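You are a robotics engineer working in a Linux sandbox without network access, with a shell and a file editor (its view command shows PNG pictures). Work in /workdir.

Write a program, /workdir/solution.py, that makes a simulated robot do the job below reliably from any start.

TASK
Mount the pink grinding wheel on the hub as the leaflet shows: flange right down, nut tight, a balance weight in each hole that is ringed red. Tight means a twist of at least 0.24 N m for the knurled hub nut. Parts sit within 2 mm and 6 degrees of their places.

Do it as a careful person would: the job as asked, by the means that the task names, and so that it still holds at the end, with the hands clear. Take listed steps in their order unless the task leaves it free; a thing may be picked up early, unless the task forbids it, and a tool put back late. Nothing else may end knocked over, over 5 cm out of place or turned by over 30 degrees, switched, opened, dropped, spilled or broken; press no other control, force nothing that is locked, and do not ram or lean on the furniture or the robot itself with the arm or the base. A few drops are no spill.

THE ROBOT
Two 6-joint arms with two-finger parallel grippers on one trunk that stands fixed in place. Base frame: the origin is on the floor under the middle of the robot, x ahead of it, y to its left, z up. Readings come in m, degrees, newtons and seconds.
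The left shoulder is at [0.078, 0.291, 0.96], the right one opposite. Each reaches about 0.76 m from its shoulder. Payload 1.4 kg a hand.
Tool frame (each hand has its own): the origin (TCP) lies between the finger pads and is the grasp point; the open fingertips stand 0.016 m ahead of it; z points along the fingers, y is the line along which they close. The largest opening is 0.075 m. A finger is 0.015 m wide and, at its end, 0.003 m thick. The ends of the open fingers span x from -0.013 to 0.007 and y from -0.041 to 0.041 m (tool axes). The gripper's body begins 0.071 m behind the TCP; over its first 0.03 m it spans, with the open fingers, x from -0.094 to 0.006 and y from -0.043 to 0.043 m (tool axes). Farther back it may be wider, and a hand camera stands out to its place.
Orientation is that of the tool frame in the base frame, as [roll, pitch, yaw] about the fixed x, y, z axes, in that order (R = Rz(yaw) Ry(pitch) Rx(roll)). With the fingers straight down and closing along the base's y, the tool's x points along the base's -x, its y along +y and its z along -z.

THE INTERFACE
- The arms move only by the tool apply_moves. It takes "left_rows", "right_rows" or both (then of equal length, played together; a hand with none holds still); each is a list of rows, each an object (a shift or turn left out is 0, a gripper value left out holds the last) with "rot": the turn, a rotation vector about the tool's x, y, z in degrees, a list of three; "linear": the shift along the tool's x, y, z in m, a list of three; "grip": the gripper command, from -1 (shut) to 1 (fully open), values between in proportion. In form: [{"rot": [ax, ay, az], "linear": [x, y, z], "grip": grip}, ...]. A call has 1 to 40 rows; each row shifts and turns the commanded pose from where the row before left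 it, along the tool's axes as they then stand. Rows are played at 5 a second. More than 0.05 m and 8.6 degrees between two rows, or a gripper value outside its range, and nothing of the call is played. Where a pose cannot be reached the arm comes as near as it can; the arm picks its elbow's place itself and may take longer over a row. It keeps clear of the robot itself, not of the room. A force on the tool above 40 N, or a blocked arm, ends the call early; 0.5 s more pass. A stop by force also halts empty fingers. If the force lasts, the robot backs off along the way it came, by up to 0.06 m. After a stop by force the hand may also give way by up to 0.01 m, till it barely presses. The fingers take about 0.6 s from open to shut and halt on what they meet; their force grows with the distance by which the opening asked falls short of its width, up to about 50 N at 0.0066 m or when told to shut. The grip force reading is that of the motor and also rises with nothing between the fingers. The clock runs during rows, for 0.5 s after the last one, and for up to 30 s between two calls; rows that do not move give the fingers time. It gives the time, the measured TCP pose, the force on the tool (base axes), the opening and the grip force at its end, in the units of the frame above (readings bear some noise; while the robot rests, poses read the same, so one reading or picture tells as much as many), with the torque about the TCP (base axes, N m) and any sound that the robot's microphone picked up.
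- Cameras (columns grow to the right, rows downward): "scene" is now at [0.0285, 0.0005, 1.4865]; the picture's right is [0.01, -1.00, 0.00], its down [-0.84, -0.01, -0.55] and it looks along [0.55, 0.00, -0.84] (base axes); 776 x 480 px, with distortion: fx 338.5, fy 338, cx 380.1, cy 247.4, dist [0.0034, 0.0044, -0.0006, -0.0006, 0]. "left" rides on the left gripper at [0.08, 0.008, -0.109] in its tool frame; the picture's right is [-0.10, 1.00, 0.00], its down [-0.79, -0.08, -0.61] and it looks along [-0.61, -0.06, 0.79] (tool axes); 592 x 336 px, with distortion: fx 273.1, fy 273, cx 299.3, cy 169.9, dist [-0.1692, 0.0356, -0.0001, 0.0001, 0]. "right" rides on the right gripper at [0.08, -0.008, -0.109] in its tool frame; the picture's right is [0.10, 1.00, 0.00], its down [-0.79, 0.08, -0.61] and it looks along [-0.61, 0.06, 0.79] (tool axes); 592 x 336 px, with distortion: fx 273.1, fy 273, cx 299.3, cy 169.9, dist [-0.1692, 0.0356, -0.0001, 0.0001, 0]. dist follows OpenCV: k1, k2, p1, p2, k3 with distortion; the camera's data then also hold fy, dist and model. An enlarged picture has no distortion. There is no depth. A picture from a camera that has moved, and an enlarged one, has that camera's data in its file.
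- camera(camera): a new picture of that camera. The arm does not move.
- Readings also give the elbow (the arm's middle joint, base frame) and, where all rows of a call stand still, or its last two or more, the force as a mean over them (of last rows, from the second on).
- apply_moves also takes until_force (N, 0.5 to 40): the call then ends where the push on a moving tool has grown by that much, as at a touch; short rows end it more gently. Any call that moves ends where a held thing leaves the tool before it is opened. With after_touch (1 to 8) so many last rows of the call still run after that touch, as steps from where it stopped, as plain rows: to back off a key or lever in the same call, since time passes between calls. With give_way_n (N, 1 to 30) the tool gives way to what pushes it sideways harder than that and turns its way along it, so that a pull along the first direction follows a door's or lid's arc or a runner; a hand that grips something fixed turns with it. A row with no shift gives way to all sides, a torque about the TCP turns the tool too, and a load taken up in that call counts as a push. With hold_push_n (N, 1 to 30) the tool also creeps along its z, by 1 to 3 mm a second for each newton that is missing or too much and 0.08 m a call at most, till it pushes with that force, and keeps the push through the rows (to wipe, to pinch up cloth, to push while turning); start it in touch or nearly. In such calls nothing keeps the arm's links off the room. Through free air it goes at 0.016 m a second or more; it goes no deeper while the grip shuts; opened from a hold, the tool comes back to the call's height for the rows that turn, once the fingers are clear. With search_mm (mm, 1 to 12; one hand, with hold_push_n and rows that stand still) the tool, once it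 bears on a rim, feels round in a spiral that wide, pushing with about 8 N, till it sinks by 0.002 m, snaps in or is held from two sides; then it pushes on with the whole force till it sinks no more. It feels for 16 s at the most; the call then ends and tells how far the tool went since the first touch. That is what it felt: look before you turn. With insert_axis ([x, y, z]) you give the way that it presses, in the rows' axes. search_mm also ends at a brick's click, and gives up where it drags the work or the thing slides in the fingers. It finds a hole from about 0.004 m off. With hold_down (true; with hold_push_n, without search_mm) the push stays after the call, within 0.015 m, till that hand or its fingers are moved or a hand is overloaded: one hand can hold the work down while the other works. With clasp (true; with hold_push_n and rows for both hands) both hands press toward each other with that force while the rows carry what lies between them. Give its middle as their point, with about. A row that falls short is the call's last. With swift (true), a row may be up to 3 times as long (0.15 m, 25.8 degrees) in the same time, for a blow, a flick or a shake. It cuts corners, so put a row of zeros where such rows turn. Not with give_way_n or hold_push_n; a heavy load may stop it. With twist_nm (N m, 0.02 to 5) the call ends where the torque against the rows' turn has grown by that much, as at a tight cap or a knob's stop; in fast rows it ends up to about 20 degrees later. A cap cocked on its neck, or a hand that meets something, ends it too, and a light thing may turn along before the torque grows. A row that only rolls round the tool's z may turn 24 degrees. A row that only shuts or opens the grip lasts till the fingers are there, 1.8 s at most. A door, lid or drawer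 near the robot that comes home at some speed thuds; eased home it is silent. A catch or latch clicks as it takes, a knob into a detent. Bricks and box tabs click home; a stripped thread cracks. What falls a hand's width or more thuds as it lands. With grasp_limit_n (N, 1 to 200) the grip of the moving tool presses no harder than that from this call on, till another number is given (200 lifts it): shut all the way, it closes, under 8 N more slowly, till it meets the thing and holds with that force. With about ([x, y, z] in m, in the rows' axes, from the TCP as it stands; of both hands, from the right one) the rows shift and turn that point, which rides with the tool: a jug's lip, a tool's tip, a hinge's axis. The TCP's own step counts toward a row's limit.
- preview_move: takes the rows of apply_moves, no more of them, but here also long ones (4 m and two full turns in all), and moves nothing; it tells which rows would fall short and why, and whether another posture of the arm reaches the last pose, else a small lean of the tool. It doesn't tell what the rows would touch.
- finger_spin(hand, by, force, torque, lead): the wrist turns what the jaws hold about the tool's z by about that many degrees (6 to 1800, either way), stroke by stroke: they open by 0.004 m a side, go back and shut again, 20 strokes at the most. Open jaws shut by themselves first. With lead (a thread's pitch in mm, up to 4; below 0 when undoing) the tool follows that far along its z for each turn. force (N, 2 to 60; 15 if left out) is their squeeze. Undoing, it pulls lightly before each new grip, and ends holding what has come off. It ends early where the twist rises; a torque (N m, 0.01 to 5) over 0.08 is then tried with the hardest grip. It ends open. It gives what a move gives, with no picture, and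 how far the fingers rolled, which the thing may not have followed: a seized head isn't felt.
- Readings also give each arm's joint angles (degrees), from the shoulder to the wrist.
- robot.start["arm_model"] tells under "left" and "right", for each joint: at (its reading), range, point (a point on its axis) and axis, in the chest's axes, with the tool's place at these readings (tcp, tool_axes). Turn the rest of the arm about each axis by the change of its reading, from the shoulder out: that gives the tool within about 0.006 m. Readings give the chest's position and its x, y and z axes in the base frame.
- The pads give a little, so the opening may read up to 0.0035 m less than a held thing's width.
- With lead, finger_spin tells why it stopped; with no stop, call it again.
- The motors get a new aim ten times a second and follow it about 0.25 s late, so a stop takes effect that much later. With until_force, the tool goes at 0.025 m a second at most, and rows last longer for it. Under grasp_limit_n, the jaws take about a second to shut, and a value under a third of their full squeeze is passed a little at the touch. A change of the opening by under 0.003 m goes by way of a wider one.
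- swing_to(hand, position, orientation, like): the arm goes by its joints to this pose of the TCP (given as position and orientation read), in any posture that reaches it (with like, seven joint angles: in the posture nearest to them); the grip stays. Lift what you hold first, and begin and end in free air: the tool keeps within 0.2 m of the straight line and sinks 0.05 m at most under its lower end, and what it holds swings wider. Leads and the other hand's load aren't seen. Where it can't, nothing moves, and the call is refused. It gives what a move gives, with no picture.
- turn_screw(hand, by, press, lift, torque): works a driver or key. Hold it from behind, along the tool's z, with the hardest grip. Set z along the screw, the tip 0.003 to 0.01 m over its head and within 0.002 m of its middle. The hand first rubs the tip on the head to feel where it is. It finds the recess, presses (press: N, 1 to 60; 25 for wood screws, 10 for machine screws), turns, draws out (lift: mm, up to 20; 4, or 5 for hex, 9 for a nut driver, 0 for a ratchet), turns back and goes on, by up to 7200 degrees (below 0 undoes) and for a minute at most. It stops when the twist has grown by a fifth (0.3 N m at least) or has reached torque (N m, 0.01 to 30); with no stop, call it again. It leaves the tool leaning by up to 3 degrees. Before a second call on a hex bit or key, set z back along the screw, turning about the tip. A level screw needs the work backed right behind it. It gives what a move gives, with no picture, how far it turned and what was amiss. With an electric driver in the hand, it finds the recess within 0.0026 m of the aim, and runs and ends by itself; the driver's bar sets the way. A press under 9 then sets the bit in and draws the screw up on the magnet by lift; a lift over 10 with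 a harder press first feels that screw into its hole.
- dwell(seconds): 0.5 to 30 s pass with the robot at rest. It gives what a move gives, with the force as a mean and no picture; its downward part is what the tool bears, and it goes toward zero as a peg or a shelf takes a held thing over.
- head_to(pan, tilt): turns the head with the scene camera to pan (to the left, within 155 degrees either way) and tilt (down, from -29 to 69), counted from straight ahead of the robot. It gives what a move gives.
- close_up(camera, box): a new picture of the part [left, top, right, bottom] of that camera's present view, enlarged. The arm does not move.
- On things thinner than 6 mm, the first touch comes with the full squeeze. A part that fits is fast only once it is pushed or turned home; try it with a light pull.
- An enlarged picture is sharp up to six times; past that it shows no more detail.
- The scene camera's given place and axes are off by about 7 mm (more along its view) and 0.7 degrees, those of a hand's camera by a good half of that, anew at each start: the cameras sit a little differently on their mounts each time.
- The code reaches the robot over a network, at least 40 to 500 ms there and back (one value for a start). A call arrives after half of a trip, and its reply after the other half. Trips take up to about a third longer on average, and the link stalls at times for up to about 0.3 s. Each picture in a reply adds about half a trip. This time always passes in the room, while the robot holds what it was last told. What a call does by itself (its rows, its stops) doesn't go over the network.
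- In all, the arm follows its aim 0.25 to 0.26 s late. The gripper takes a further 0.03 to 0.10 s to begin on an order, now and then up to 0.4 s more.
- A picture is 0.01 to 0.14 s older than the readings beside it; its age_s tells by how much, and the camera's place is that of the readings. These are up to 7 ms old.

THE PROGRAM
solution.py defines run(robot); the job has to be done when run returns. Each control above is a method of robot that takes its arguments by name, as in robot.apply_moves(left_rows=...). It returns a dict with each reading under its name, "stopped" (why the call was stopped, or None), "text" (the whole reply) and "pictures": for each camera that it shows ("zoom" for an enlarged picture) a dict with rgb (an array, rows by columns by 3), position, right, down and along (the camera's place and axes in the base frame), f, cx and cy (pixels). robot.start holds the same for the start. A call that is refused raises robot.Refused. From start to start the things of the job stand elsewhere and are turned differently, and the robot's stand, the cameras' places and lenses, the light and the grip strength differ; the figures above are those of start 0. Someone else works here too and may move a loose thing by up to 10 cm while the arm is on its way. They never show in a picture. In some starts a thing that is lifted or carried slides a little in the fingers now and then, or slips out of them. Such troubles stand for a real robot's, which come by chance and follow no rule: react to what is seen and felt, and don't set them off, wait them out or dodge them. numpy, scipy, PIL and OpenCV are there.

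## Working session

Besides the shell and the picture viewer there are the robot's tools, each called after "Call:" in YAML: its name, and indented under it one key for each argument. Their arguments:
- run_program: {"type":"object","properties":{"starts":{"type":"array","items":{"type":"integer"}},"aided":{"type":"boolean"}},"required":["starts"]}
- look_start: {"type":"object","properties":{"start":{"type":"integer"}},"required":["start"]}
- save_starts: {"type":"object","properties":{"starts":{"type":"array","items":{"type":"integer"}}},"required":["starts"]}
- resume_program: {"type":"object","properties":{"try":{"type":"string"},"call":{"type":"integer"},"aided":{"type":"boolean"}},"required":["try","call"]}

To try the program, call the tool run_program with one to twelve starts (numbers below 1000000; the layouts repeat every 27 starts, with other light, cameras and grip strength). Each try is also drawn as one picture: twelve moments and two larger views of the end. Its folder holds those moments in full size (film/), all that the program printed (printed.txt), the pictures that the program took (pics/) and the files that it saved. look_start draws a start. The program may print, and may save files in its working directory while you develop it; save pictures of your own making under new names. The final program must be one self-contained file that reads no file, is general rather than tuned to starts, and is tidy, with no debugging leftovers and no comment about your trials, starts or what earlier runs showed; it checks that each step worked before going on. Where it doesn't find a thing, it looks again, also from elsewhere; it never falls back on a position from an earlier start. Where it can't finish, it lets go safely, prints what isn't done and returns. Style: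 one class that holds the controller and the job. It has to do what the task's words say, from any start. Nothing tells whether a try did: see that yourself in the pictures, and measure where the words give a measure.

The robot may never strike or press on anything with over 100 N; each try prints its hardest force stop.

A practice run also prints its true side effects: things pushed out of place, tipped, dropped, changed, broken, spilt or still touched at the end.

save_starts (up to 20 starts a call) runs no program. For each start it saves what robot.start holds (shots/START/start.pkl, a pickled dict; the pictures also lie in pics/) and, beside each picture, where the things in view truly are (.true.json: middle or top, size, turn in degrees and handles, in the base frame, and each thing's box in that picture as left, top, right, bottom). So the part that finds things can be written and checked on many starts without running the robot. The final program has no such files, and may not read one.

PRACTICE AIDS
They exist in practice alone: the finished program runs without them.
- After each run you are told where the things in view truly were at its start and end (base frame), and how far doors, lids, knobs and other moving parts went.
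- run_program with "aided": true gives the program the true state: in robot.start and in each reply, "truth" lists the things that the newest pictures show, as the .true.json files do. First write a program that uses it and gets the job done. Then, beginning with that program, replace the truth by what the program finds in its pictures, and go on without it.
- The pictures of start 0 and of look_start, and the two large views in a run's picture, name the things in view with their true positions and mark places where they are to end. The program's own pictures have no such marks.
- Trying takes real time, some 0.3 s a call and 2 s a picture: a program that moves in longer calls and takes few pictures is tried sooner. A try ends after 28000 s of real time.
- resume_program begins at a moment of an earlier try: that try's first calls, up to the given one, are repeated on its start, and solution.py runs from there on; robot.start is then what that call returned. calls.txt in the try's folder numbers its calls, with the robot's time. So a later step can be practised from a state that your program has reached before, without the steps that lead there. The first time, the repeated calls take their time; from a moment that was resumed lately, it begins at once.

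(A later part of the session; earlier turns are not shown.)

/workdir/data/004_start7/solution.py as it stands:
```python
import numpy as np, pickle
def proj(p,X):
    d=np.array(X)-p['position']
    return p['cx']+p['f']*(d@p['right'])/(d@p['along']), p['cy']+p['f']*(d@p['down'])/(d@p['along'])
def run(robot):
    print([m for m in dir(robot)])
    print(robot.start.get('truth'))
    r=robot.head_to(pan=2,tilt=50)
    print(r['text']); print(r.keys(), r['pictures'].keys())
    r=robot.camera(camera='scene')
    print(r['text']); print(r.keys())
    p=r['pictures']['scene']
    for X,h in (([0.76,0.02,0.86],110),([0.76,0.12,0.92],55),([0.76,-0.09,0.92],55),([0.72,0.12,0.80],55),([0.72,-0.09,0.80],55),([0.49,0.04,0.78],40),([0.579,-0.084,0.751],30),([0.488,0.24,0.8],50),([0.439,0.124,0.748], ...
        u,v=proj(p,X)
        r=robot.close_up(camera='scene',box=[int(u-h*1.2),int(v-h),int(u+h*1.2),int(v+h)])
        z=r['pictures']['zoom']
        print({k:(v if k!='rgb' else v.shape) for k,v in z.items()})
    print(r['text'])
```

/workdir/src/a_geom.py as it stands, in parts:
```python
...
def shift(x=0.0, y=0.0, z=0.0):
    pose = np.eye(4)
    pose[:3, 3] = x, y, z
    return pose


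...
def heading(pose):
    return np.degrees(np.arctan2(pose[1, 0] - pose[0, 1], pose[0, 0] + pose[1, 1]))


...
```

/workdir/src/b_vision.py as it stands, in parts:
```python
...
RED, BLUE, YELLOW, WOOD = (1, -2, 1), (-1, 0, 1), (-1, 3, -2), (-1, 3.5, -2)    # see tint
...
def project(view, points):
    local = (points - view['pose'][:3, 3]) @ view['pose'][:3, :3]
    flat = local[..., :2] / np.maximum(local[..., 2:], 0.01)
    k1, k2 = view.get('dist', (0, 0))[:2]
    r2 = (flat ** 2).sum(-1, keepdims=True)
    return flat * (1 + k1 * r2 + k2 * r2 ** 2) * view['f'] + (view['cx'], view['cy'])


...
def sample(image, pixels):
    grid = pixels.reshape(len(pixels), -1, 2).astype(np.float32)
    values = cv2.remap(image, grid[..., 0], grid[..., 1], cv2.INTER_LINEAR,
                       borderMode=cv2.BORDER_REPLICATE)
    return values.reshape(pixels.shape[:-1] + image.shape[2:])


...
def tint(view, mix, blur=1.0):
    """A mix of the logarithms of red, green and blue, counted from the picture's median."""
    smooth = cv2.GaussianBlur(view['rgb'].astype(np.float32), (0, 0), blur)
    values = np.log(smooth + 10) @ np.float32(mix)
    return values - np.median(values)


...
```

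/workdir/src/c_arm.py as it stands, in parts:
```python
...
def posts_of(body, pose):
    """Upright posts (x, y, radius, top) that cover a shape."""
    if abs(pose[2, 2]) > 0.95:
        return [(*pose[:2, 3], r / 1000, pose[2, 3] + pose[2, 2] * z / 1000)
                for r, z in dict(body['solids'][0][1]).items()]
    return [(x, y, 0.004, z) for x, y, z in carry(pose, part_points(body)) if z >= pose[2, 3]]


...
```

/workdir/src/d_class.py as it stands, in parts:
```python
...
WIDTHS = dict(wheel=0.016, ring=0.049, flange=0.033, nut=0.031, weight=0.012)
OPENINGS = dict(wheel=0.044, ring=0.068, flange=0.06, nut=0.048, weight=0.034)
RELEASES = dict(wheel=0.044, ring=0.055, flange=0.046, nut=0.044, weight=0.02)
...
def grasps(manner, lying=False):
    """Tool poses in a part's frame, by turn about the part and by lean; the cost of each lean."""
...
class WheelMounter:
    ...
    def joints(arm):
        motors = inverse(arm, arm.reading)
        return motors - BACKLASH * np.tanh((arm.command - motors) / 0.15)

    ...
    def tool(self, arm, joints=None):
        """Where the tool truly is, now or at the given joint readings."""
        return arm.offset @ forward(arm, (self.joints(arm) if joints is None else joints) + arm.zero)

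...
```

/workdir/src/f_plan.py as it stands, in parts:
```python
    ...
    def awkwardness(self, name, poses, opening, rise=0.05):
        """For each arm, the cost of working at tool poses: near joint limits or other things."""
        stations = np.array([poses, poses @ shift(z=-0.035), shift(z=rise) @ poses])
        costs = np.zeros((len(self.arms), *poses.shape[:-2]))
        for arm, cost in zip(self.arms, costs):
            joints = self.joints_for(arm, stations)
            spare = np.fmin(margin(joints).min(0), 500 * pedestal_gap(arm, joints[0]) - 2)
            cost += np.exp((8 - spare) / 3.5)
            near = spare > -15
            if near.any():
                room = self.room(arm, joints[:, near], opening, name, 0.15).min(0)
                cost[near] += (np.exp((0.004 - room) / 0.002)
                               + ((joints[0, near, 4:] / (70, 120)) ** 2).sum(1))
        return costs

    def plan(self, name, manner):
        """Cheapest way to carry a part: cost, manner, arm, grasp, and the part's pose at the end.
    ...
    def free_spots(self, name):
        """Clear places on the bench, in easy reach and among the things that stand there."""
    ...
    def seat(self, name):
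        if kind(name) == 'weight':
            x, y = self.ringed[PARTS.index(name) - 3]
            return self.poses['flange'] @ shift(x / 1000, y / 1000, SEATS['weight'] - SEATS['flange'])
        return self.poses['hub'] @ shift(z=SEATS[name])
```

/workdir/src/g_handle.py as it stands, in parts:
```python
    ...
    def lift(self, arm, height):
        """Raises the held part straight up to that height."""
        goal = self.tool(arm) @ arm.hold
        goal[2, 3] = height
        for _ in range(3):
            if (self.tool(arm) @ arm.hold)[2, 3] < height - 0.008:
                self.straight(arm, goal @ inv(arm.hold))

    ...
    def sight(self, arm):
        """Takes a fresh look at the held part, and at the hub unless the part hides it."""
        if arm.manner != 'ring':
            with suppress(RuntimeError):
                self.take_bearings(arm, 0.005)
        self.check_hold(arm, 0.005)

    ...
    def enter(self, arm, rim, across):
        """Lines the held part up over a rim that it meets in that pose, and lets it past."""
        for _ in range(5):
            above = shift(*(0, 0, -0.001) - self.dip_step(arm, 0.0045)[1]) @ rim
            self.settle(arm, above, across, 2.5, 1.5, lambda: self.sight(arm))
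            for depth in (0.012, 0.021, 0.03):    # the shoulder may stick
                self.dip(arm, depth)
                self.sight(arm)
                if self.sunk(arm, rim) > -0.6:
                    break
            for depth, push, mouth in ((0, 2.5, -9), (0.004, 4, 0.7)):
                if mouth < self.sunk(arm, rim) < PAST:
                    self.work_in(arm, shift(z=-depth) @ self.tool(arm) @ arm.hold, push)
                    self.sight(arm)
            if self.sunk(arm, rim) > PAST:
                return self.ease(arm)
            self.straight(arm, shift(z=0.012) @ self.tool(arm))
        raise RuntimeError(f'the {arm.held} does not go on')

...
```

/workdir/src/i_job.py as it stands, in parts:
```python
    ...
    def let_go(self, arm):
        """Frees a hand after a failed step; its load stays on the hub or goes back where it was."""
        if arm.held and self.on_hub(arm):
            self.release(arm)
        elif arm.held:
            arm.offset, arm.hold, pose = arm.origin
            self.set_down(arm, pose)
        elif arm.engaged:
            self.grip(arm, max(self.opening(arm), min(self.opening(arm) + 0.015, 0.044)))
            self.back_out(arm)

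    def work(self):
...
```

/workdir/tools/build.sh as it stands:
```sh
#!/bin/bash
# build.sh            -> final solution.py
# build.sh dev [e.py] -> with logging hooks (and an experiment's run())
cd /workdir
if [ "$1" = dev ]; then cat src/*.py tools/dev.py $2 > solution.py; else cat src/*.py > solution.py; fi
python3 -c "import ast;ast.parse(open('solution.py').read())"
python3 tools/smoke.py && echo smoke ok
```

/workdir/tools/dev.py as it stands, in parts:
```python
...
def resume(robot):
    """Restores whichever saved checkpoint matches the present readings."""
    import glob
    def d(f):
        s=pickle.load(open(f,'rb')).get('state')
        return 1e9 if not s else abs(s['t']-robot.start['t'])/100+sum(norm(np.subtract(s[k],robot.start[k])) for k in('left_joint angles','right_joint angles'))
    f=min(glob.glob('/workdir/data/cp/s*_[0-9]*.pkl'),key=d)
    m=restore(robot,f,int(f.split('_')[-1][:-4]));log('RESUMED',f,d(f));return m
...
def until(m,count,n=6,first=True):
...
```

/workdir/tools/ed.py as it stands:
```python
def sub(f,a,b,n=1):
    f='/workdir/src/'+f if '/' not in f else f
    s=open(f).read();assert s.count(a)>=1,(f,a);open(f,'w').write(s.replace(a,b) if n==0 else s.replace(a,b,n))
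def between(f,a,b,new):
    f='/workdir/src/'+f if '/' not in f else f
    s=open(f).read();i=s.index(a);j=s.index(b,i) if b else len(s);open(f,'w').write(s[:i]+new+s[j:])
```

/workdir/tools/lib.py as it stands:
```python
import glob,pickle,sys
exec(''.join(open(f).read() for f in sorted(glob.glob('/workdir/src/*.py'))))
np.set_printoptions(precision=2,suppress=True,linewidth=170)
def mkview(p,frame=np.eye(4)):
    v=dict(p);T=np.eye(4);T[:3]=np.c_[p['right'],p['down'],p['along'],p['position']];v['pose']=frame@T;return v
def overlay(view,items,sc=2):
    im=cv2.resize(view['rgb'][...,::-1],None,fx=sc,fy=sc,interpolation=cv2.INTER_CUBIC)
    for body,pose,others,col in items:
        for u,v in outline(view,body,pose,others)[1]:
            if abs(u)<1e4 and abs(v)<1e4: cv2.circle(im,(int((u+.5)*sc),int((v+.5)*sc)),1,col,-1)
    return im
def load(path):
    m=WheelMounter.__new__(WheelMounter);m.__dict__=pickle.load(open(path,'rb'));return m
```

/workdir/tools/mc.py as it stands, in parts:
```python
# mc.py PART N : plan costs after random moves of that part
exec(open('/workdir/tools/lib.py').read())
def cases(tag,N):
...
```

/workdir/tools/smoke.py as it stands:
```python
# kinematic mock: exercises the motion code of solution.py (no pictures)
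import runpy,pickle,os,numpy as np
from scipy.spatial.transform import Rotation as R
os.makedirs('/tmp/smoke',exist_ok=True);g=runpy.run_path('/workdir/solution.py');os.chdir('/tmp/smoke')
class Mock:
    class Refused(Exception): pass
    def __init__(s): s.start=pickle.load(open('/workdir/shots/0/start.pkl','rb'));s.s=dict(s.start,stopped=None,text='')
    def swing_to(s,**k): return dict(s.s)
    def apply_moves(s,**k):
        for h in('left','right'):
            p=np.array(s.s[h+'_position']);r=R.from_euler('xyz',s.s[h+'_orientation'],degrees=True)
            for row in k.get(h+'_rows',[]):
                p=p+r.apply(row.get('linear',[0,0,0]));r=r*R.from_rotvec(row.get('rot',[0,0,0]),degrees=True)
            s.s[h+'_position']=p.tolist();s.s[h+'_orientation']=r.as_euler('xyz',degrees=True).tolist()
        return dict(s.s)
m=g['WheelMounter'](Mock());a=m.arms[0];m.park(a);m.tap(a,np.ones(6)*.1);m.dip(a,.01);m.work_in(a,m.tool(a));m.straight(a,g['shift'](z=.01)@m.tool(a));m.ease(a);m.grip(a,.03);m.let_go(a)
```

```bash
cd /workdir && python3 - <<'EOF'
exec(open('tools/ed.py').read())
sub('f_plan.py','''                cost[near] += (np.exp((0.004 - room) / 0.002)
''','''                stretch = np.exp((45 - joints[0, near, 2]) / 8)
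                cost[near] += (np.exp((0.004 - room) / 0.002) + stretch
''')
sub('d_class.py','ring=0.068, flange=0.06,','ring=0.068, flange=0.05,')
sub('i_job.py','''        elif arm.engaged:
            self.grip''','''        elif arm.engaged:
            arm.engaged = False    # if it can't back out, it leaves upwards
            self.grip''')
sub('g_handle.py','''        for _ in range(3):
            if (self.tool(arm) @ arm.hold - seat)[2, 3] > enough / 1000:''','''        self.sight(arm)
        for _ in range(3):
            if (self.tool(arm) @ arm.hold - seat)[2, 3] > enough / 1000:''')
EOF
cat tools/mc.py; cat > /tmp/p4.py <<'EOF'
exec(open('/workdir/tools/lib.py').read())
m=load(sorted(glob.glob('data/cps/062_start89*flange.pkl'))[2]);name='flange'
for a in m.arms: a.offset=a.stand
S=1400;im=np.full((700,1100,3),255,np.uint8);P=lambda x,y:(int(550-y*S),int(1100-x*S))
opt,lc=grasps('flange');T=m.awkwardness(name,m.poses[name]@opt,.05);G=m.awkwardness(name,m.seat(name)@opt,.046)+lc
print('take by lean L',T[0].min(0).round()[8:24],'\nR',T[1].min(0).round()[8:24]);print('give L',G[0].min(0).round()[8:24],'\nR',G[1].min(0).round()[8:24])
for x in np.arange(.3,.62,.04):
  for y in np.arange(-.32,.37,.06):
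    st=m.awkwardness(name,shift(x,y,m.bench)@opt,.05)
    c=min((T+np.roll(st+lc,-t,1)).min()+(np.roll(st,-t,1)+G).min() for t in range(48))
    cv2.putText(im,'%.0f'%min(c,999),P(x,y),0,.45,(200,0,0))
for x,y,r,t in m.clutter+[p for n in m.poses for p in posts_of(m.shapes[n],m.poses[n])]: cv2.circle(im,P(x,y),int(r*S),(0,0,0))
for s in m.free_spots(name): cv2.circle(im,P(*s[:2,3]),int(.038*S),(0,0,255))
cv2.imwrite('/tmp/a.png',im);print(m.plan(name,name)[0])
EOF
python3 /tmp/p4.py | sed 's/  */ /g'
```

```text
# mc.py PART N : plan costs after random moves of that part
exec(open('/workdir/tools/lib.py').read())
def cases(tag,N):
    name={'first':'first weight'}.get(tag,tag);r={'flange':.038,'nut':.016,'first':.006}[tag]
    for f in sorted(glob.glob(f'/workdir/data/mc/{tag}_*.pkl')):
        L=int(f[-6:-4]);rng=np.random.default_rng(L);k=0
        for _ in range(100):
            m=load(f)
            a,d=rng.uniform(0,2*np.pi),rng.uniform(.05,.1)
            P=shift(d*np.cos(a),d*np.sin(a))@m.poses[name]@turn('z',rng.uniform(-20,20))
            posts=np.array(m.clutter+[p for o in m.poses if o not in(name,*m.mounted) for p in posts_of(m.shapes[o],m.poses[o])])
            if (norm(posts[:,:2]-P[:2,3],axis=1)-posts[:,2]).min()<r+.003 or P[0,3]<m.poses['hub'][0,3]-.2: continue
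            m.poses[name]=P;yield L,k,m,name;k+=1
            if k==N: break
if __name__=='__main__':
    C=[]
    for L,k,m,name in cases(sys.argv[1],int(sys.argv[2])):
        if 'weight' in name: m.pair_weights()
        c,_,a,G,E=m.plan(name,kind(name))[:5];C.append(c);P=m.poses[name]
        if c>float(sys.argv[3]): print(L,k,'c%.0f'%c,a.name[0],'l%d'%(180-tilt(G)),'at',(P[:2,3]*1000).astype(int),'from hub',((P-m.poses['hub'])[:2,3]*1000).astype(int),m.joints_for(a,P@G).astype(int),'stop' if E[2,3]<m.bench+.03 else '',flush=True)
    C=np.array(C);print(len(C),[(t,int((C>t).sum())) for t in(10,20,30,50,100,300)])Traceback (most recent call last):
  File "/tmp/p4.py", line 5, in <module>
    opt,lc=grasps('flange');T=m.awkwardness(name,m.poses[name]@opt,.05);G=m.awkwardness(name,m.seat(name)@opt,.046)+lc
                                                 ~~~~~~~^^^^^^
KeyError: 'flange'
```

View /tmp/a.png

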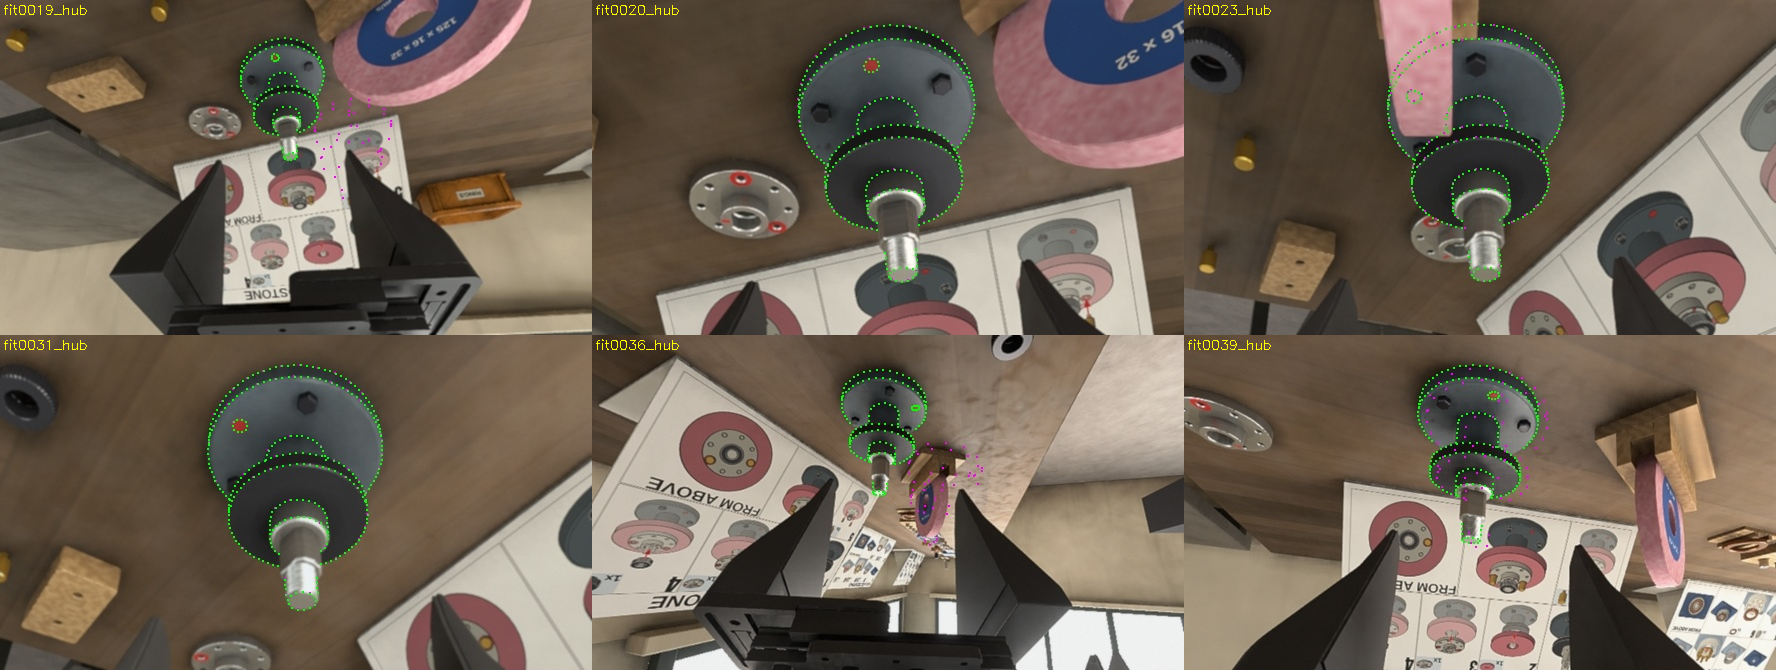

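```bash
cd /workdir && grep -E 'fit flange q 0.[6-9]|PLAN' runs/062_start89/log.txt | sed 's/  */ /g' | awk -F'[][ ]' '$2>150 && $2<200' | cut -c1-150 | head -5; sed -i "s|^m=load.*|m=load('data/cp/s89_153.pkl');name='flange';m.poses[name]=shift(*eval(sys.argv[1]),m.bench)@turn('z',float(sys.argv[2]))|" /tmp/p4.py; python3 -c "
exec(open('/workdir/tools/lib.py').read())
m=load(sorted(glob.glob('data/cps/062_start89*flange.pkl'))[0]);print(heading(m.poses['flange']),m.poses['hub'][:3,3]*1000)"
```

```text
[164 t196.7] fit flange q 0.82 d [ 27.2 -16.1 -0.6 -0.3 0.2 20.4] at [583.3 41.8 742.1] tilt 0.4
[166 t203.7] PLAN flange 207.1 left lean 45 [ -13. 76. 51. 33. 42. -118.] [-52. 90. 23. 38. -38. 127.] [ 553.58 -115.1 742.78]
[169 t210.8] fit flange q 0.77 d [-2.8 0.2 -3. 0.5 0.7 -1.1] at [580.5 42. 739.1] tilt 0.8
[172 t214.6] fit flange q 0.85 d [-0.3 -3.3 0.4 0.6 0.7 -1.3] at [582.9 38.5 742.5] tilt 0.8
[174 t216.9] fit flange q 0.84 d [-0.1 0.8 0.6 0.4 0.6 -1.4] at [583.1 42.6 742.8] tilt 0.8
28.17115189015662 [487.51  10.81 742.78]
```

```bash
cd /workdir && python3 /tmp/p4.py "(.5833,.0418)" 20 | sed 's/  */ /g'
```

```text
take by lean L [8.32e+03 1.45e+12 1.45e+12 1.45e+12 1.45e+12 1.45e+12 1.45e+12 1.45e+12 5.02e+03 7.90e+01 5.80e+01 3.10e+01 2.10e+01 2.70e+01 1.11e+04 1.83e+07] 
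R [1.45e+12 1.45e+12 1.45e+12 1.45e+12 1.45e+12 1.45e+12 1.45e+12 1.45e+12 1.45e+12 1.45e+12 1.39e+05 9.90e+05 7.75e+06 8.52e+06 6.94e+06 1.83e+07]
give L [1.10e+01 1.20e+01 3.15e+02 1.45e+12 1.45e+12 1.45e+12 1.00e+00 1.00e+00 2.00e+00 2.00e+00 2.00e+00 3.00e+00 4.00e+00 5.00e+00 6.00e+00 8.00e+00] 
R [1.60e+01 7.00e+01 5.53e+05 1.45e+12 1.45e+12 1.45e+12 9.00e+00 1.00e+00 2.00e+00 2.00e+00 2.00e+00 3.00e+00 4.00e+00 5.00e+00 6.00e+00 7.00e+00]
107.32873744154404
```

View /tmp/a.png

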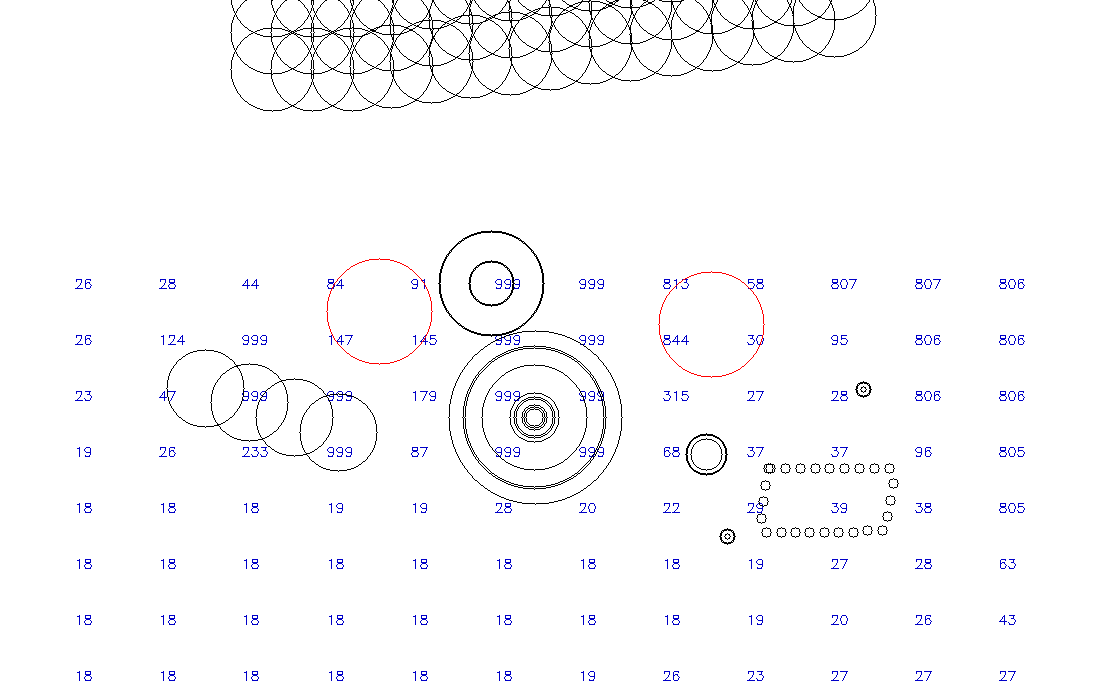

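```bash
cd /workdir && cat > /tmp/p5.py <<'EOF'
exec(open('/workdir/tools/lib.py').read())
ims=[]
for f in sorted(glob.glob('data/mc/flange_*.pkl'))[::2][:12]:
    m=load(f);v=m.scene;im=v['rgb'][...,::-1].copy();h=m.poses['hub'][:3,3]
    for dx in(-.1,-.15,-.2):
        for dy in(-.2,-.1,0,.1,.2): cv2.circle(im,tuple(project(v,h+(dx,dy,0)).astype(int).tolist()),2,(0,255,0),-1)
    im=im[100:400,160:600];cv2.putText(im,f[-6:-4],(5,20),0,.6,(0,255,255));ims.append(im)
cv2.imwrite('/tmp/a.png',np.vstack([np.hstack(ims[i:i+4]) for i in range(0,12,4)]))
EOF
python3 /tmp/p5.py
```

```text
(no output)
```

View /tmp/a.png

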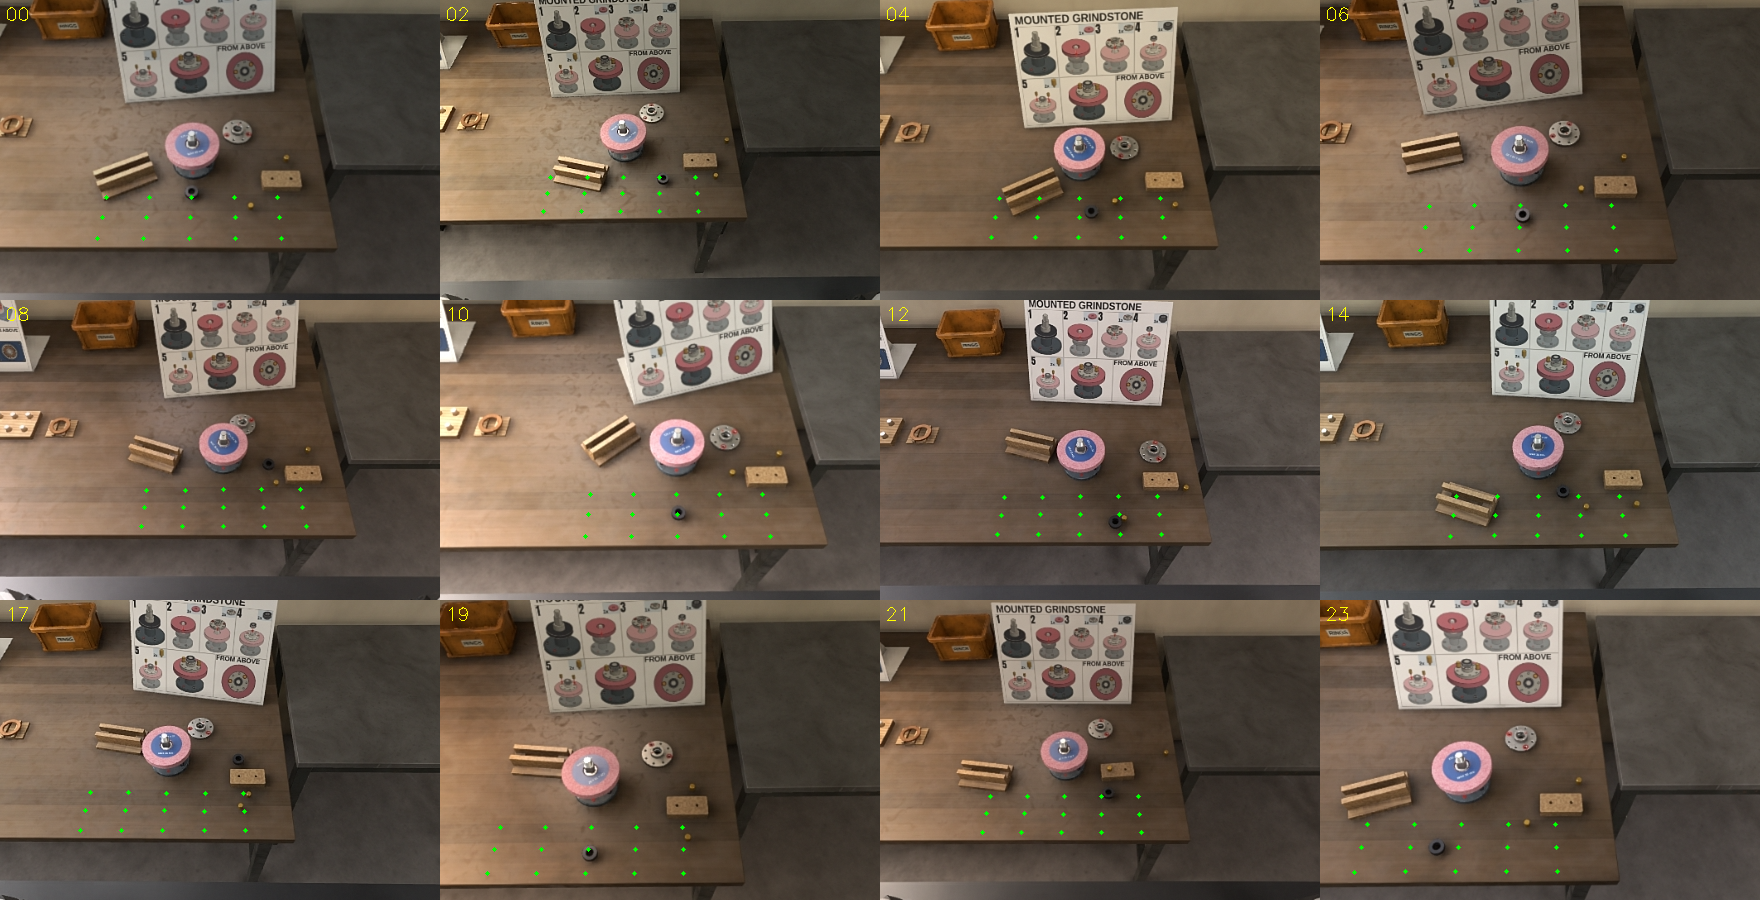

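```bash
cd /workdir && python3 - <<'EOF'
exec(open('tools/ed.py').read())
between('f_plan.py','    def free_spots','    def seat(','''    def free_spots(self, name):
        """Places around the hub, in easy reach, where the scene camera shows plain bench."""
        grid = np.mgrid[-1:1:21j, -1:1:21j, :1].reshape(3, -1).T
        disc = grid[norm(grid, axis=1) < 1]
        places = self.poses['hub'][:3, 3] + 0.22 * disc
        pixels = project(self.scene, places[:, None] + 0.06 * disc)
        plain = np.all([np.ptp(sample(tint(self.scene, mix), pixels), axis=1) < most
                        for mix, most in (((1, 0, 0), 0.45), (BLUE, 0.15))], 0)
        posts = np.array(self.clutter + [post for other in self.poses.keys() - {name}
                                         for post in posts_of(self.shapes[other], self.poses[other])])
        space = (norm(places[:, None, :2] - posts[:, :2], axis=2) - posts[:, 2]).min(1)
        reach = np.max([norm(places - arm.base, axis=1) for arm in self.arms], 0)
        order = np.argsort(0.1 * reach - np.minimum(space, 0.075))
        places = places[order][(plain & (space > 0.05))[order]]
        for _ in range(5):
            if len(places):
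                yield shift(*places[0])
                places = places[norm(places - places[0], axis=1) > 0.08]

''')
EOF
cat > /tmp/p5.py <<'EOF'
exec(open('/workdir/tools/lib.py').read())
ims=[];F=sorted(glob.glob('data/mc/flange_*.pkl'))
for f in F:
    m=load(f);v=m.scene;im=v['rgb'][...,::-1].copy();h=m.poses['hub'][:3,3]
    grid = np.mgrid[-1:1:21j, -1:1:21j, :1].reshape(3, -1).T;disc = grid[norm(grid, axis=1) < 1];places=h+.22*disc;px=project(v,places[:,None]+.06*disc)
    a,b=[np.ptp(sample(tint(v,x),px),axis=1) for x in((1,0,0),BLUE)]
    for p,x,y in zip(places,a,b): cv2.circle(im,tuple(project(v,p).astype(int).tolist()),1,(255*int(y>.15),255*int(x<.45 and y<.15),255*int(x>.45)),-1)
    S=list(m.free_spots('flange'))
    for s in S: cv2.circle(im,tuple(project(v,s[:3,3]).astype(int).tolist()),15,(0,255,255),1)
    e=disc[:,0]<-.85
    print(f[-6:-4],len(S),'front %.2f'%min([s[0,3]-h[0] for s in S]+[9]),'edge min %.2f %.2f'%(a[e].min(),b[e].min()),'plain p10 %.2f %.2f'%(np.percentile(a,10),np.percentile(b,10)))
    im=im[100:400,160:600];cv2.putText(im,f[-6:-4],(5,20),0,.6,(0,255,255));ims.append(im)
ims=ims[::2]
cv2.imwrite('/tmp/a.png',np.vstack([np.hstack(ims[i:i+4]) for i in range(0,12,4)]))
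EOF
python3 /tmp/p5.py
```

```text
00 3 front -0.15 edge min 0.80 0.28 plain p10 0.59 0.19
01 3 front -0.15 edge min 0.81 0.34 plain p10 0.58 0.18
02 4 front -0.15 edge min 1.02 0.28 plain p10 0.39 0.15
03 3 front -0.15 edge min 0.67 0.30 plain p10 0.41 0.19
04 2 front -0.15 edge min 0.66 0.32 plain p10 0.67 0.31
05 5 front -0.15 edge min 0.81 0.36 plain p10 0.21 0.13
06 3 front -0.15 edge min 0.92 0.33 plain p10 0.38 0.17
07 4 front -0.15 edge min 0.68 0.34 plain p10 0.37 0.11
08 5 front -0.15 edge min 0.67 0.32 plain p10 0.33 0.10
09 5 front -0.15 edge min 0.63 0.26 plain p10 0.34 0.10
10 4 front -0.15 edge min 0.73 0.28 plain p10 0.36 0.12
11 5 front -0.15 edge min 0.86 0.29 plain p10 0.23 0.11
12 5 front -0.15 edge min 0.59 0.33 plain p10 0.23 0.10
13 4 front -0.15 edge min 0.72 0.27 plain p10 0.50 0.11
14 5 front -0.15 edge min 0.66 0.35 plain p10 0.21 0.08
16 4 front -0.15 edge min 0.70 0.31 plain p10 0.39 0.12
17 5 front -0.15 edge min 0.80 0.31 plain p10 0.25 0.09
18 5 front -0.15 edge min 0.78 0.35 plain p10 0.42 0.14
19 5 front -0.15 edge min 0.87 0.30 plain p10 0.33 0.11
20 3 front -0.15 edge min 0.65 0.34 plain p10 0.52 0.11
21 5 front -0.15 edge min 0.69 0.27 plain p10 0.36 0.12
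22 4 front -0.15 edge min 0.80 0.26 plain p10 0.36 0.13
23 4 front -0.15 edge min 0.80 0.36 plain p10 0.48 0.16
24 3 front -0.15 edge min 0.84 0.25 plain p10 0.51 0.16
25 5 front -0.15 edge min 0.80 0.32 plain p10 0.35 0.09
26 3 front -0.02 edge min 1.00 0.29 plain p10 0.44 0.13
```

View /tmp/a.png

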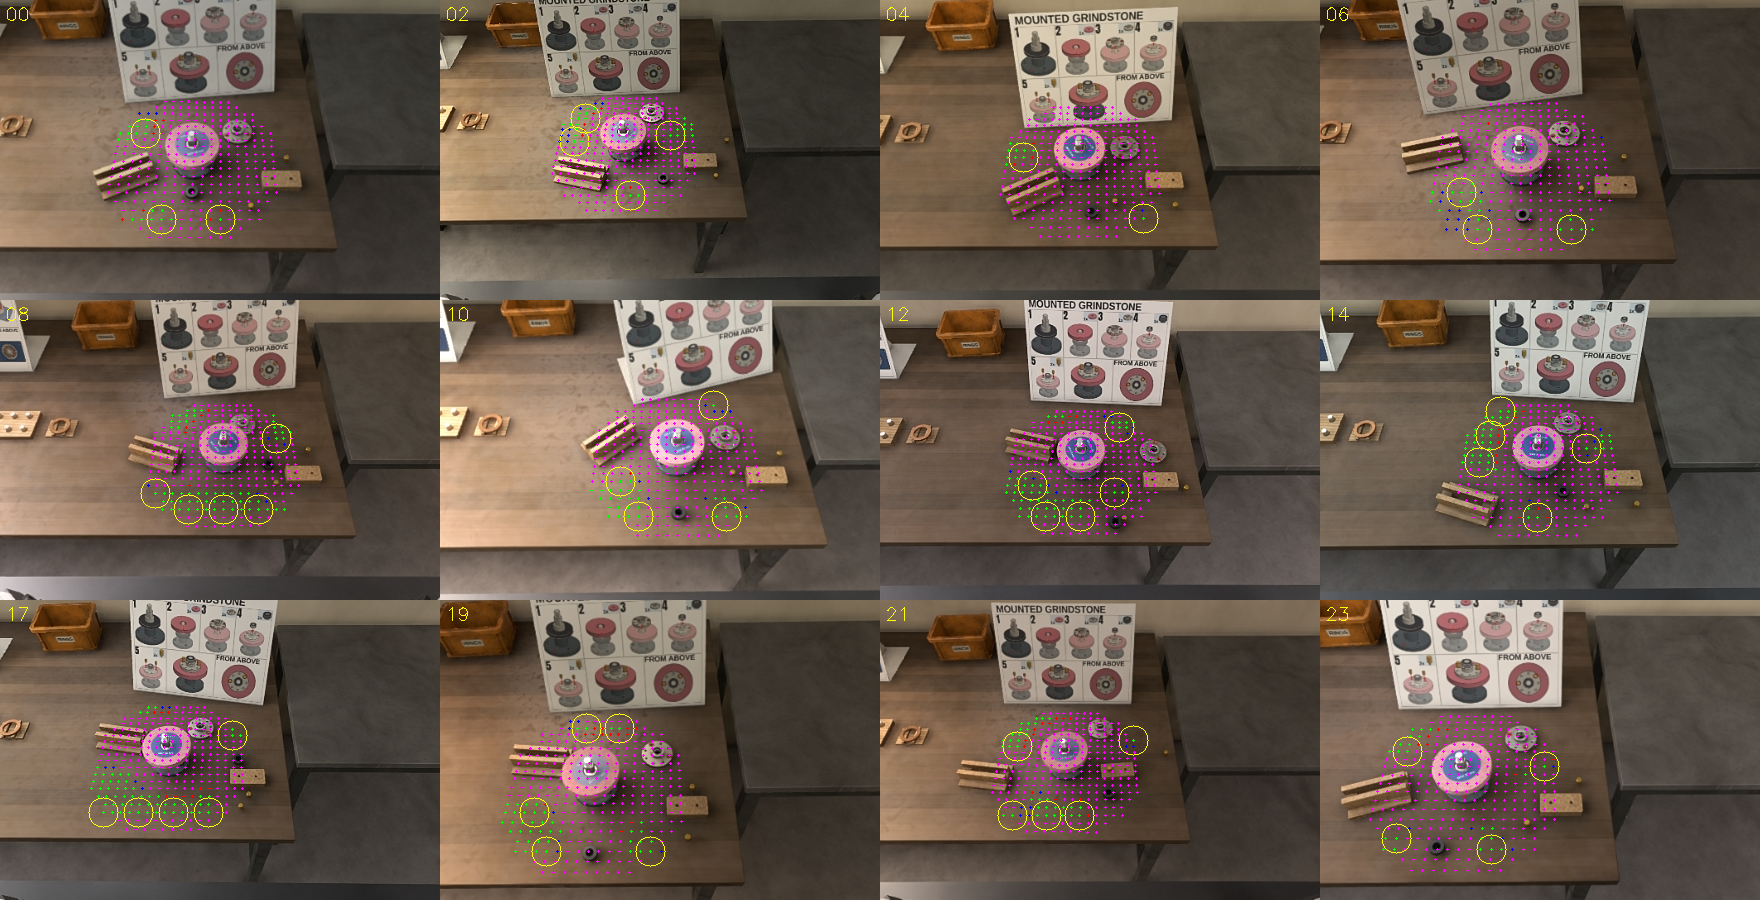

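```bash
cd /workdir && sed -i 's/+ 0.22 \* disc/+ 0.25 * disc/; s/+ 0.06 \* disc/+ 0.055 * disc/; s/(BLUE, 0.15))\]/(BLUE, 0.2))]/' src/f_plan.py && (python3 /tmp/p5.py | awk '{printf "%s:%s(%s) ",$1,$2,$4}' & time python3 tools/mc.py flange 5 28; wait)
```

```text
00:4(-0.15) 01:5(-0.15) 02:5(-0.15) 03:3(-0.15) 04:5(-0.15) 05:5(-0.15) 06:4(-0.15) 07:5(-0.15) 08:5(-0.15) 09:5(-0.15) 10:5(-0.15) 11:5(-0.15) 12:5(-0.15) 13:5(-0.15) 14:5(-0.15) 16:5(-0.15) 17:5(-0.15) 18:5(-0.15) 19:5(-0.15) 20:5(-0.15) 21:5(-0.15) 22:4(-0.15) 23:5(-0.15) 24:3(-0.15) 25:5(-0.15) 26:5(-0.03) 1 2 c13172 r l60 at [728 -42] from hub [ 185 -206] [22 89 23  8 13  6] stop
2 0 c357 l l44 at [685  91] from hub [124  -9] [  -6   88   25   38   40 -129] stop
2 1 c1472 l l50 at [709  76] from hub [149 -25] [-14  82  29  20  24  18] 
8 1 c45 l l54 at [659 -12] from hub [138  -2] [-19  79  35  22  39  34] stop
17 2 c31 l l50 at [692  77] from hub [185 -61] [-23  78  37  18 -24 -24] stop
26 3 c148 r l54 at [642  55] from hub [ 91 -56] [ 25  81  36  13 -26 -24] stop
130 [(10, 53), (20, 9), (30, 6), (50, 4), (100, 4), (300, 3)]
real	2m10.726s
user	2m8.826s
sys	0m1.841s
```

```bash
cd /workdir && python3 - <<'EOF'
exec(open('tools/ed.py').read())
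sub('g_handle.py','''        """Raises the held part straight up to that height."""
        goal = self.tool(arm) @ arm.hold
        goal[2, 3] = height
''','''        """Raises the held part to that height; a flange also comes out from under the wheel."""
        goal = self.tool(arm) @ arm.hold
        goal[2, 3] = height
        away = (goal - self.poses['hub'])[:2, 3]
        if arm.held == 'flange' and 0.08 < norm(away) < 0.115:
            goal[:2, 3] += away * (0.115 / norm(away) - 1)
''')
EOF
cat > /tmp/e.py <<'EOF'
def run(robot):
    m=resume(robot)
    if len(m.mounted)==1: until(m,2,5)
    else: m.work()
EOF
tools/build.sh dev /tmp/e.py
```

```text
smoke ok
```

Call:
resume_program:
  try: "062_start89"
  call: 153

```text
start 89: the program ran to its end; ended at 380 s after 147 calls; force stops 0; side effects: none; picture: runs/063_start89/film.png
truly, at the start (base frame, m): pink grinding wheel middle [0.508, 0.186, 0.814], turned -109.0 degrees; wheel flange middle [0.615, -0.057, 0.751], turned 117.0 degrees; balance weight middle [0.415, -0.136, 0.751], turned -158.0 degrees; balance weight middle [0.518, -0.234, 0.751], turned 179.0 degrees; knurled hub nut middle [0.475, -0.122, 0.748], turned 109.0 degrees; small beech block middle [0.442, -0.21, 0.751], turned -90.0 degrees; wheel cradle middle [0.508, 0.186, 0.762], turned -109.0 degrees
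truly, at the end (base frame, m): pink grinding wheel middle [0.502, 0.0, 0.81], turned -152.0 degrees; wheel flange middle [0.502, 0.0, 0.829], turned -91.0 degrees; balance weight middle [0.415, -0.136, 0.751], turned -158.0 degrees; balance weight middle [0.518, -0.234, 0.751], turned 179.0 degrees; knurled hub nut middle [0.475, -0.122, 0.748], turned 109.0 degrees
['wheel', 'flange']
```

```bash
cd /workdir; python3 tools/sm.py 063 | cut -c1-250; grep PLAN runs/063_start89/log.txt | sed 's/  */ /g'
```

```text
== 063_start89 
  #166 fl l35 c28.2: s11 s15 |DOWN W W R <fl .31 0.1 -8.2> 
  #220 fl l25 c1.1: s1 s11 | s8 d s20 d W R <fl .76 -0.3 0.8>
[166 t203.6] PLAN flange 28.2 left lean 35 [ -15. 76. 44. 44. 33. -117.] [-37. 53. 92. 55. -28. 44.] [362.51 210.81 742.78]
[220 t292.6] PLAN flange 1.1 left lean 25 [-17. 20. 138. -5. 2. 3.] [-35. 48. 68. 37. 1. -1.] [487.68 10.62 820.78]
```

Call:
resume_program:
  try: "062_start85"
  call: 519

```text
start 85: the program ran to its end; ended at 1080 s after 211 calls; force stops 9, the hardest at 40 N; side effects: none; picture: runs/064_start85/film.png
truly, at the start (base frame, m): pink grinding wheel middle [0.414, 0.164, 0.814], turned -63.0 degrees; wheel flange middle [0.55, -0.066, 0.751], turned -21.0 degrees; balance weight middle [0.386, -0.036, 0.751], turned 40.0 degrees; balance weight middle [0.376, -0.179, 0.751], turned -165.0 degrees; knurled hub nut middle [0.362, 0.021, 0.748], turned -31.0 degrees; small beech block middle [0.442, -0.16, 0.751], turned -90.0 degrees; wheel cradle middle [0.414, 0.164, 0.762], turned -63.0 degrees
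truly, at the end (base frame, m): pink grinding wheel middle [0.502, 0.05, 0.81], turned -68.0 degrees; wheel flange middle [0.502, 0.05, 0.829], turned -90.0 degrees; balance weight middle [0.502, 0.081, 0.832], turned 1.0 degrees; balance weight middle [0.523, 0.028, 0.832], turned 69.0 degrees; knurled hub nut middle [0.502, 0.05, 0.848], turned -48.0 degrees
While mounting the second weight: the right arm was stopped in row 11 (right hand): the force on the tool passed its limit at 40 N (the readings are from after the stop); the commanded pose is now the measured one.
While mounting the second weight: the right arm was stopped in row 9 (right hand): the force on the tool passed its limit at 40 N (the readings are from after the stop); the commanded pose is now the measured one.
While mounting the second weight: the right arm was stopped in row 12 (right hand): the force on the tool passed its limit at 40 N (the readings are from after the stop); the commanded pose is now the measured one.
Done: wheel, flange, nut and both weights are mounted.
```

```bash
cd /workdir && python3 tools/sm.py 064 | cut -c1-330; grep -E 'PLAN|STOPPED|RELEASE|RESYNC' runs/064_start85/log.txt | sed 's/  */ /g' | cut -c1-190; grep -B3 -A3 'INSPECT second\|fit weight' runs/062_start85/log.txt | awk -F'[][ ]' '$2>440 && $2<520' | grep 'fit weight' | sed 's/  */ /g' | cut -c1-120 | sed -n '1,6p;$p'
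```

```text
== 064_start85 <fl .88 0.2 0.8> <se .22 -0.6 -1.0> 
  #527 se r40 c16.8: s1 s5 | (#597 'stopped in row 7 (right hand): the force on the tool passed its limit a) (#604 'stopped in row 6 (right hand): the force on the tool passed its limit a) | (#609 'stopped in row 7 (right hand): the force on the tool passed its limit a) (#611 'stopped in row 11 (right hand): the force on the too
  #612 !! the right arm was stopped in row 11 (right hand): the force on the tool passed its limit at 40 N (the readings are from after the stop); the commanded pose is now the measured one |DOWN W W R <fl .86 0.2 0.8> <se .16 -0.7 -1.1> 
  #630 se r40 c13.1: s1 (#637 'stopped in row 7 (right hand): the force on the tool passed its limit a) s11 | s41 d W W R (#714 'stopped in row 8 (right hand): the force on the tool passed its limit a) (#716 'stopped in row 9 (right hand): the force on the tool passed its limit a) 
  #717 !! the right arm was stopped in row 9 (right hand): the force on the tool passed its limit at 40 N (the readings are from after the stop); the commanded pose is now the measured one (#719 'stopped in row 8 (right hand): the force on the tool passed its limit a) (#721 'stopped in row 12 (right hand): the force on the tool 
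  #722 !! the right arm was stopped in row 12 (right hand): the force on the tool passed its limit at 40 N (the readings are from after the stop); the commanded pose is now the measured one <fl .83 0.2 0.7> <se .77 0.1 0.3>
[527 t801.3] PLAN second weight 16.8 right lean 40 [ 21. 27. 140. -35. -36. -37.] [ 22. 62. 52. 49. -38. 101.] [529.23 27.94 818.3 ]
[597 t888.5] STOPPED at [ 23.4 67.5 39.9 60.4 -32.9 104. ] F [11.1, 4.0, -0.1] rows 7 [[67.0, 36.8, 54.8], [67.0, 36.8, 59.8], [67.0, 36.8, 59.8]]
[598 t889.4] RESYNC at [ 23.3 67.3 38.4 59.6 -33.3 104. ] cmd [ 23.3 66.9 39.4 61. -32.6 103.9] F [11.6, 2.9, 2.8]
[604 t895.0] STOPPED at [ 23. 67.7 39.7 58.9 -33.5 104.1] F [11.7, 4.2, 1.6] rows 6 [[69.5, 36.7, 59.1], [69.5, 36.7, 59.1], [67.0, 36.7, 59.1]]
[605 t895.9] RESYNC at [ 23. 66.6 39.4 58.5 -33.6 103.8] cmd [ 22.9 67.1 39.1 59.4 -33.2 104. ] F [-10.4, -2.6, -0.7]
[609 t900.2] STOPPED at [ 23.1 64.4 39.9 60.7 -32.7 103.3] F [-0.8, -0.1, 0.1] rows 8 [[60.5, 31.0, 71.3], [60.5, 31.0, 71.3], [60.5, 31.0, 71.3]]
[610 t901.1] RESYNC at [ 23. 65.5 38.3 60.5 -32.8 103.3] cmd [ 23. 64. 39.4 61.2 -32.4 103.2] F [5.9, 2.5, 0.2]
[611 t903.9] STOPPED at [ 23.3 62.8 38.9 61.6 -32.6 102.7] F [12.3, 4.7, 0.8] rows 12 [[60.5, 31.0, 71.3], [60.5, 31.0, 71.3], [60.5, 31.0, 71.3]]
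[612 t904.8] RESYNC at [ 23. 62.2 38.2 60.4 -32.7 102.8] cmd [ 23.2 62.4 38.3 62.1 -32.4 102.7] F [5.9, 2.2, 0.3]
[617 t930.3] RELEASE ['right']
[630 t944.6] PLAN second weight 13.1 right lean 40 [ 22. 28. 139. -34. -36. -37.] [ 22. 62. 52. 49. -38. 101.] [529.24 27.94 818.3 ]
[637 t964.3] STOPPED at [ 21.8 29.1 140.2 -36.1 -36.3 -37.6] F [3.7, 1.6, -0.8] rows 8 [[30.4, 140.3, -38.9], [30.4, 140.3, -38.9], [30.4, 140.3, -38.9]]
[638 t965.2] RESYNC at [ 21.7 29.1 140.2 -36. -36.3 -37.7] cmd [ 21.8 29.1 140.2 -36.2 -36.4 -37.4] F [-1.2, -0.5, -0.3]
[710 t1050.0] RELEASE ['right']
[714 t1057.8] STOPPED at [ 20.8 67.6 40.4 60.4 -34.4 99.9] F [10.0, 3.4, -1.9] rows 8 [[65.2, 34.3, 65.4], [65.2, 34.3, 65.4], [67.4, 34.6, 63.8]]
[715 t1058.7] RESYNC at [ 20.9 66.2 39.1 59.4 -34.6 99.9] cmd [ 20.8 67.6 40.4 60.4 -34.4 99.9] F [1.4, 1.7, 1.5]
[716 t1061.1] STOPPED at [ 20.9 69.2 39.8 59.9 -34.9 99.9] F [11.1, 3.0, 0.2] rows 9 [[69.6, 34.3, 65.4], [69.6, 34.3, 65.4], [67.4, 34.6, 63.8]]
[717 t1062.0] RESYNC at [ 20.7 69.5 39.1 59.5 -35. 99.8] cmd [ 20.9 69.2 39.8 59.9 -34.9 99.9] F [6.0, 1.6, -0.5]
[719 t1065.5] STOPPED at [ 17.8 71. 39.4 58.9 -35.8 96.4] F [1.2, 0.0, -1.1] rows 9 [[71.6, 33.2, 69.5], [71.6, 33.2, 69.5], [71.6, 33.2, 69.5]]
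[720 t1066.4] RESYNC at [ 18. 71.8 38.9 58.9 -35.7 96.5] cmd [ 17.8 71. 39.4 58.9 -35.8 96.4] F [9.3, 2.7, -1.0]
[721 t1069.4] STOPPED at [ 18.4 69.3 40.9 60.1 -35.4 97. ] F [10.2, 2.3, -1.1] rows 15 [[67.7, 34.4, 67.5], [67.4, 33.8, 68.5], [67.1, 33.2, 69.5]]
[722 t1070.2] RESYNC at [ 18.2 68.5 40.2 59. -35.6 97. ] cmd [ 18.4 69.3 40.9 60.1 -35.4 97. ] F [-1.8, 0.5, 1.1]
[442 t703.7] fit weight q 0.05 d [13.1 -1.7 14.1 -0. 0. -0. ] at [ 396.3 -183. 750.9] tilt 0.6
[450 t714.1] fit weight q 0.26 d [-1.8 -0.9 -1.9 0. -0. 0. ] at [505.8 79.1 819.6] tilt 0.4
[451 t714.1] fit weight q 0.72 d [ 0.8 -1. -0. -0. -0.4 -0. ] at [392.4 -37.4 737. ] tilt 0.4
[452 t714.1] fit weight q 0.31 d [-2.5 -0.8 0.1 0.6 0.2 0.2] at [397.9 -95.1 737.2] tilt 0.6
[452 t714.1] fit weight q 0.77 d [ 22.5 13.6 1.8 0.3 0.2 -107.3] at [409. -80.7 744.9] tilt 90.3
[455 t727.5] fit weight q 0.85 d [-3.5 -1.7 2.7 -1. -0.2 -0. ] at [388.9 -39.2 739.8] tilt 1.2
[519 t796.8] fit weight q 0.73 d [ 22.9 12.3 0.9 0.2 0.2 -107.4] at [409.3 -80.8 744. ] tilt 90.3
```

```bash
cd /workdir && tools/build.sh dev && cp -r src backup/src_065
```

```text
smoke ok
```

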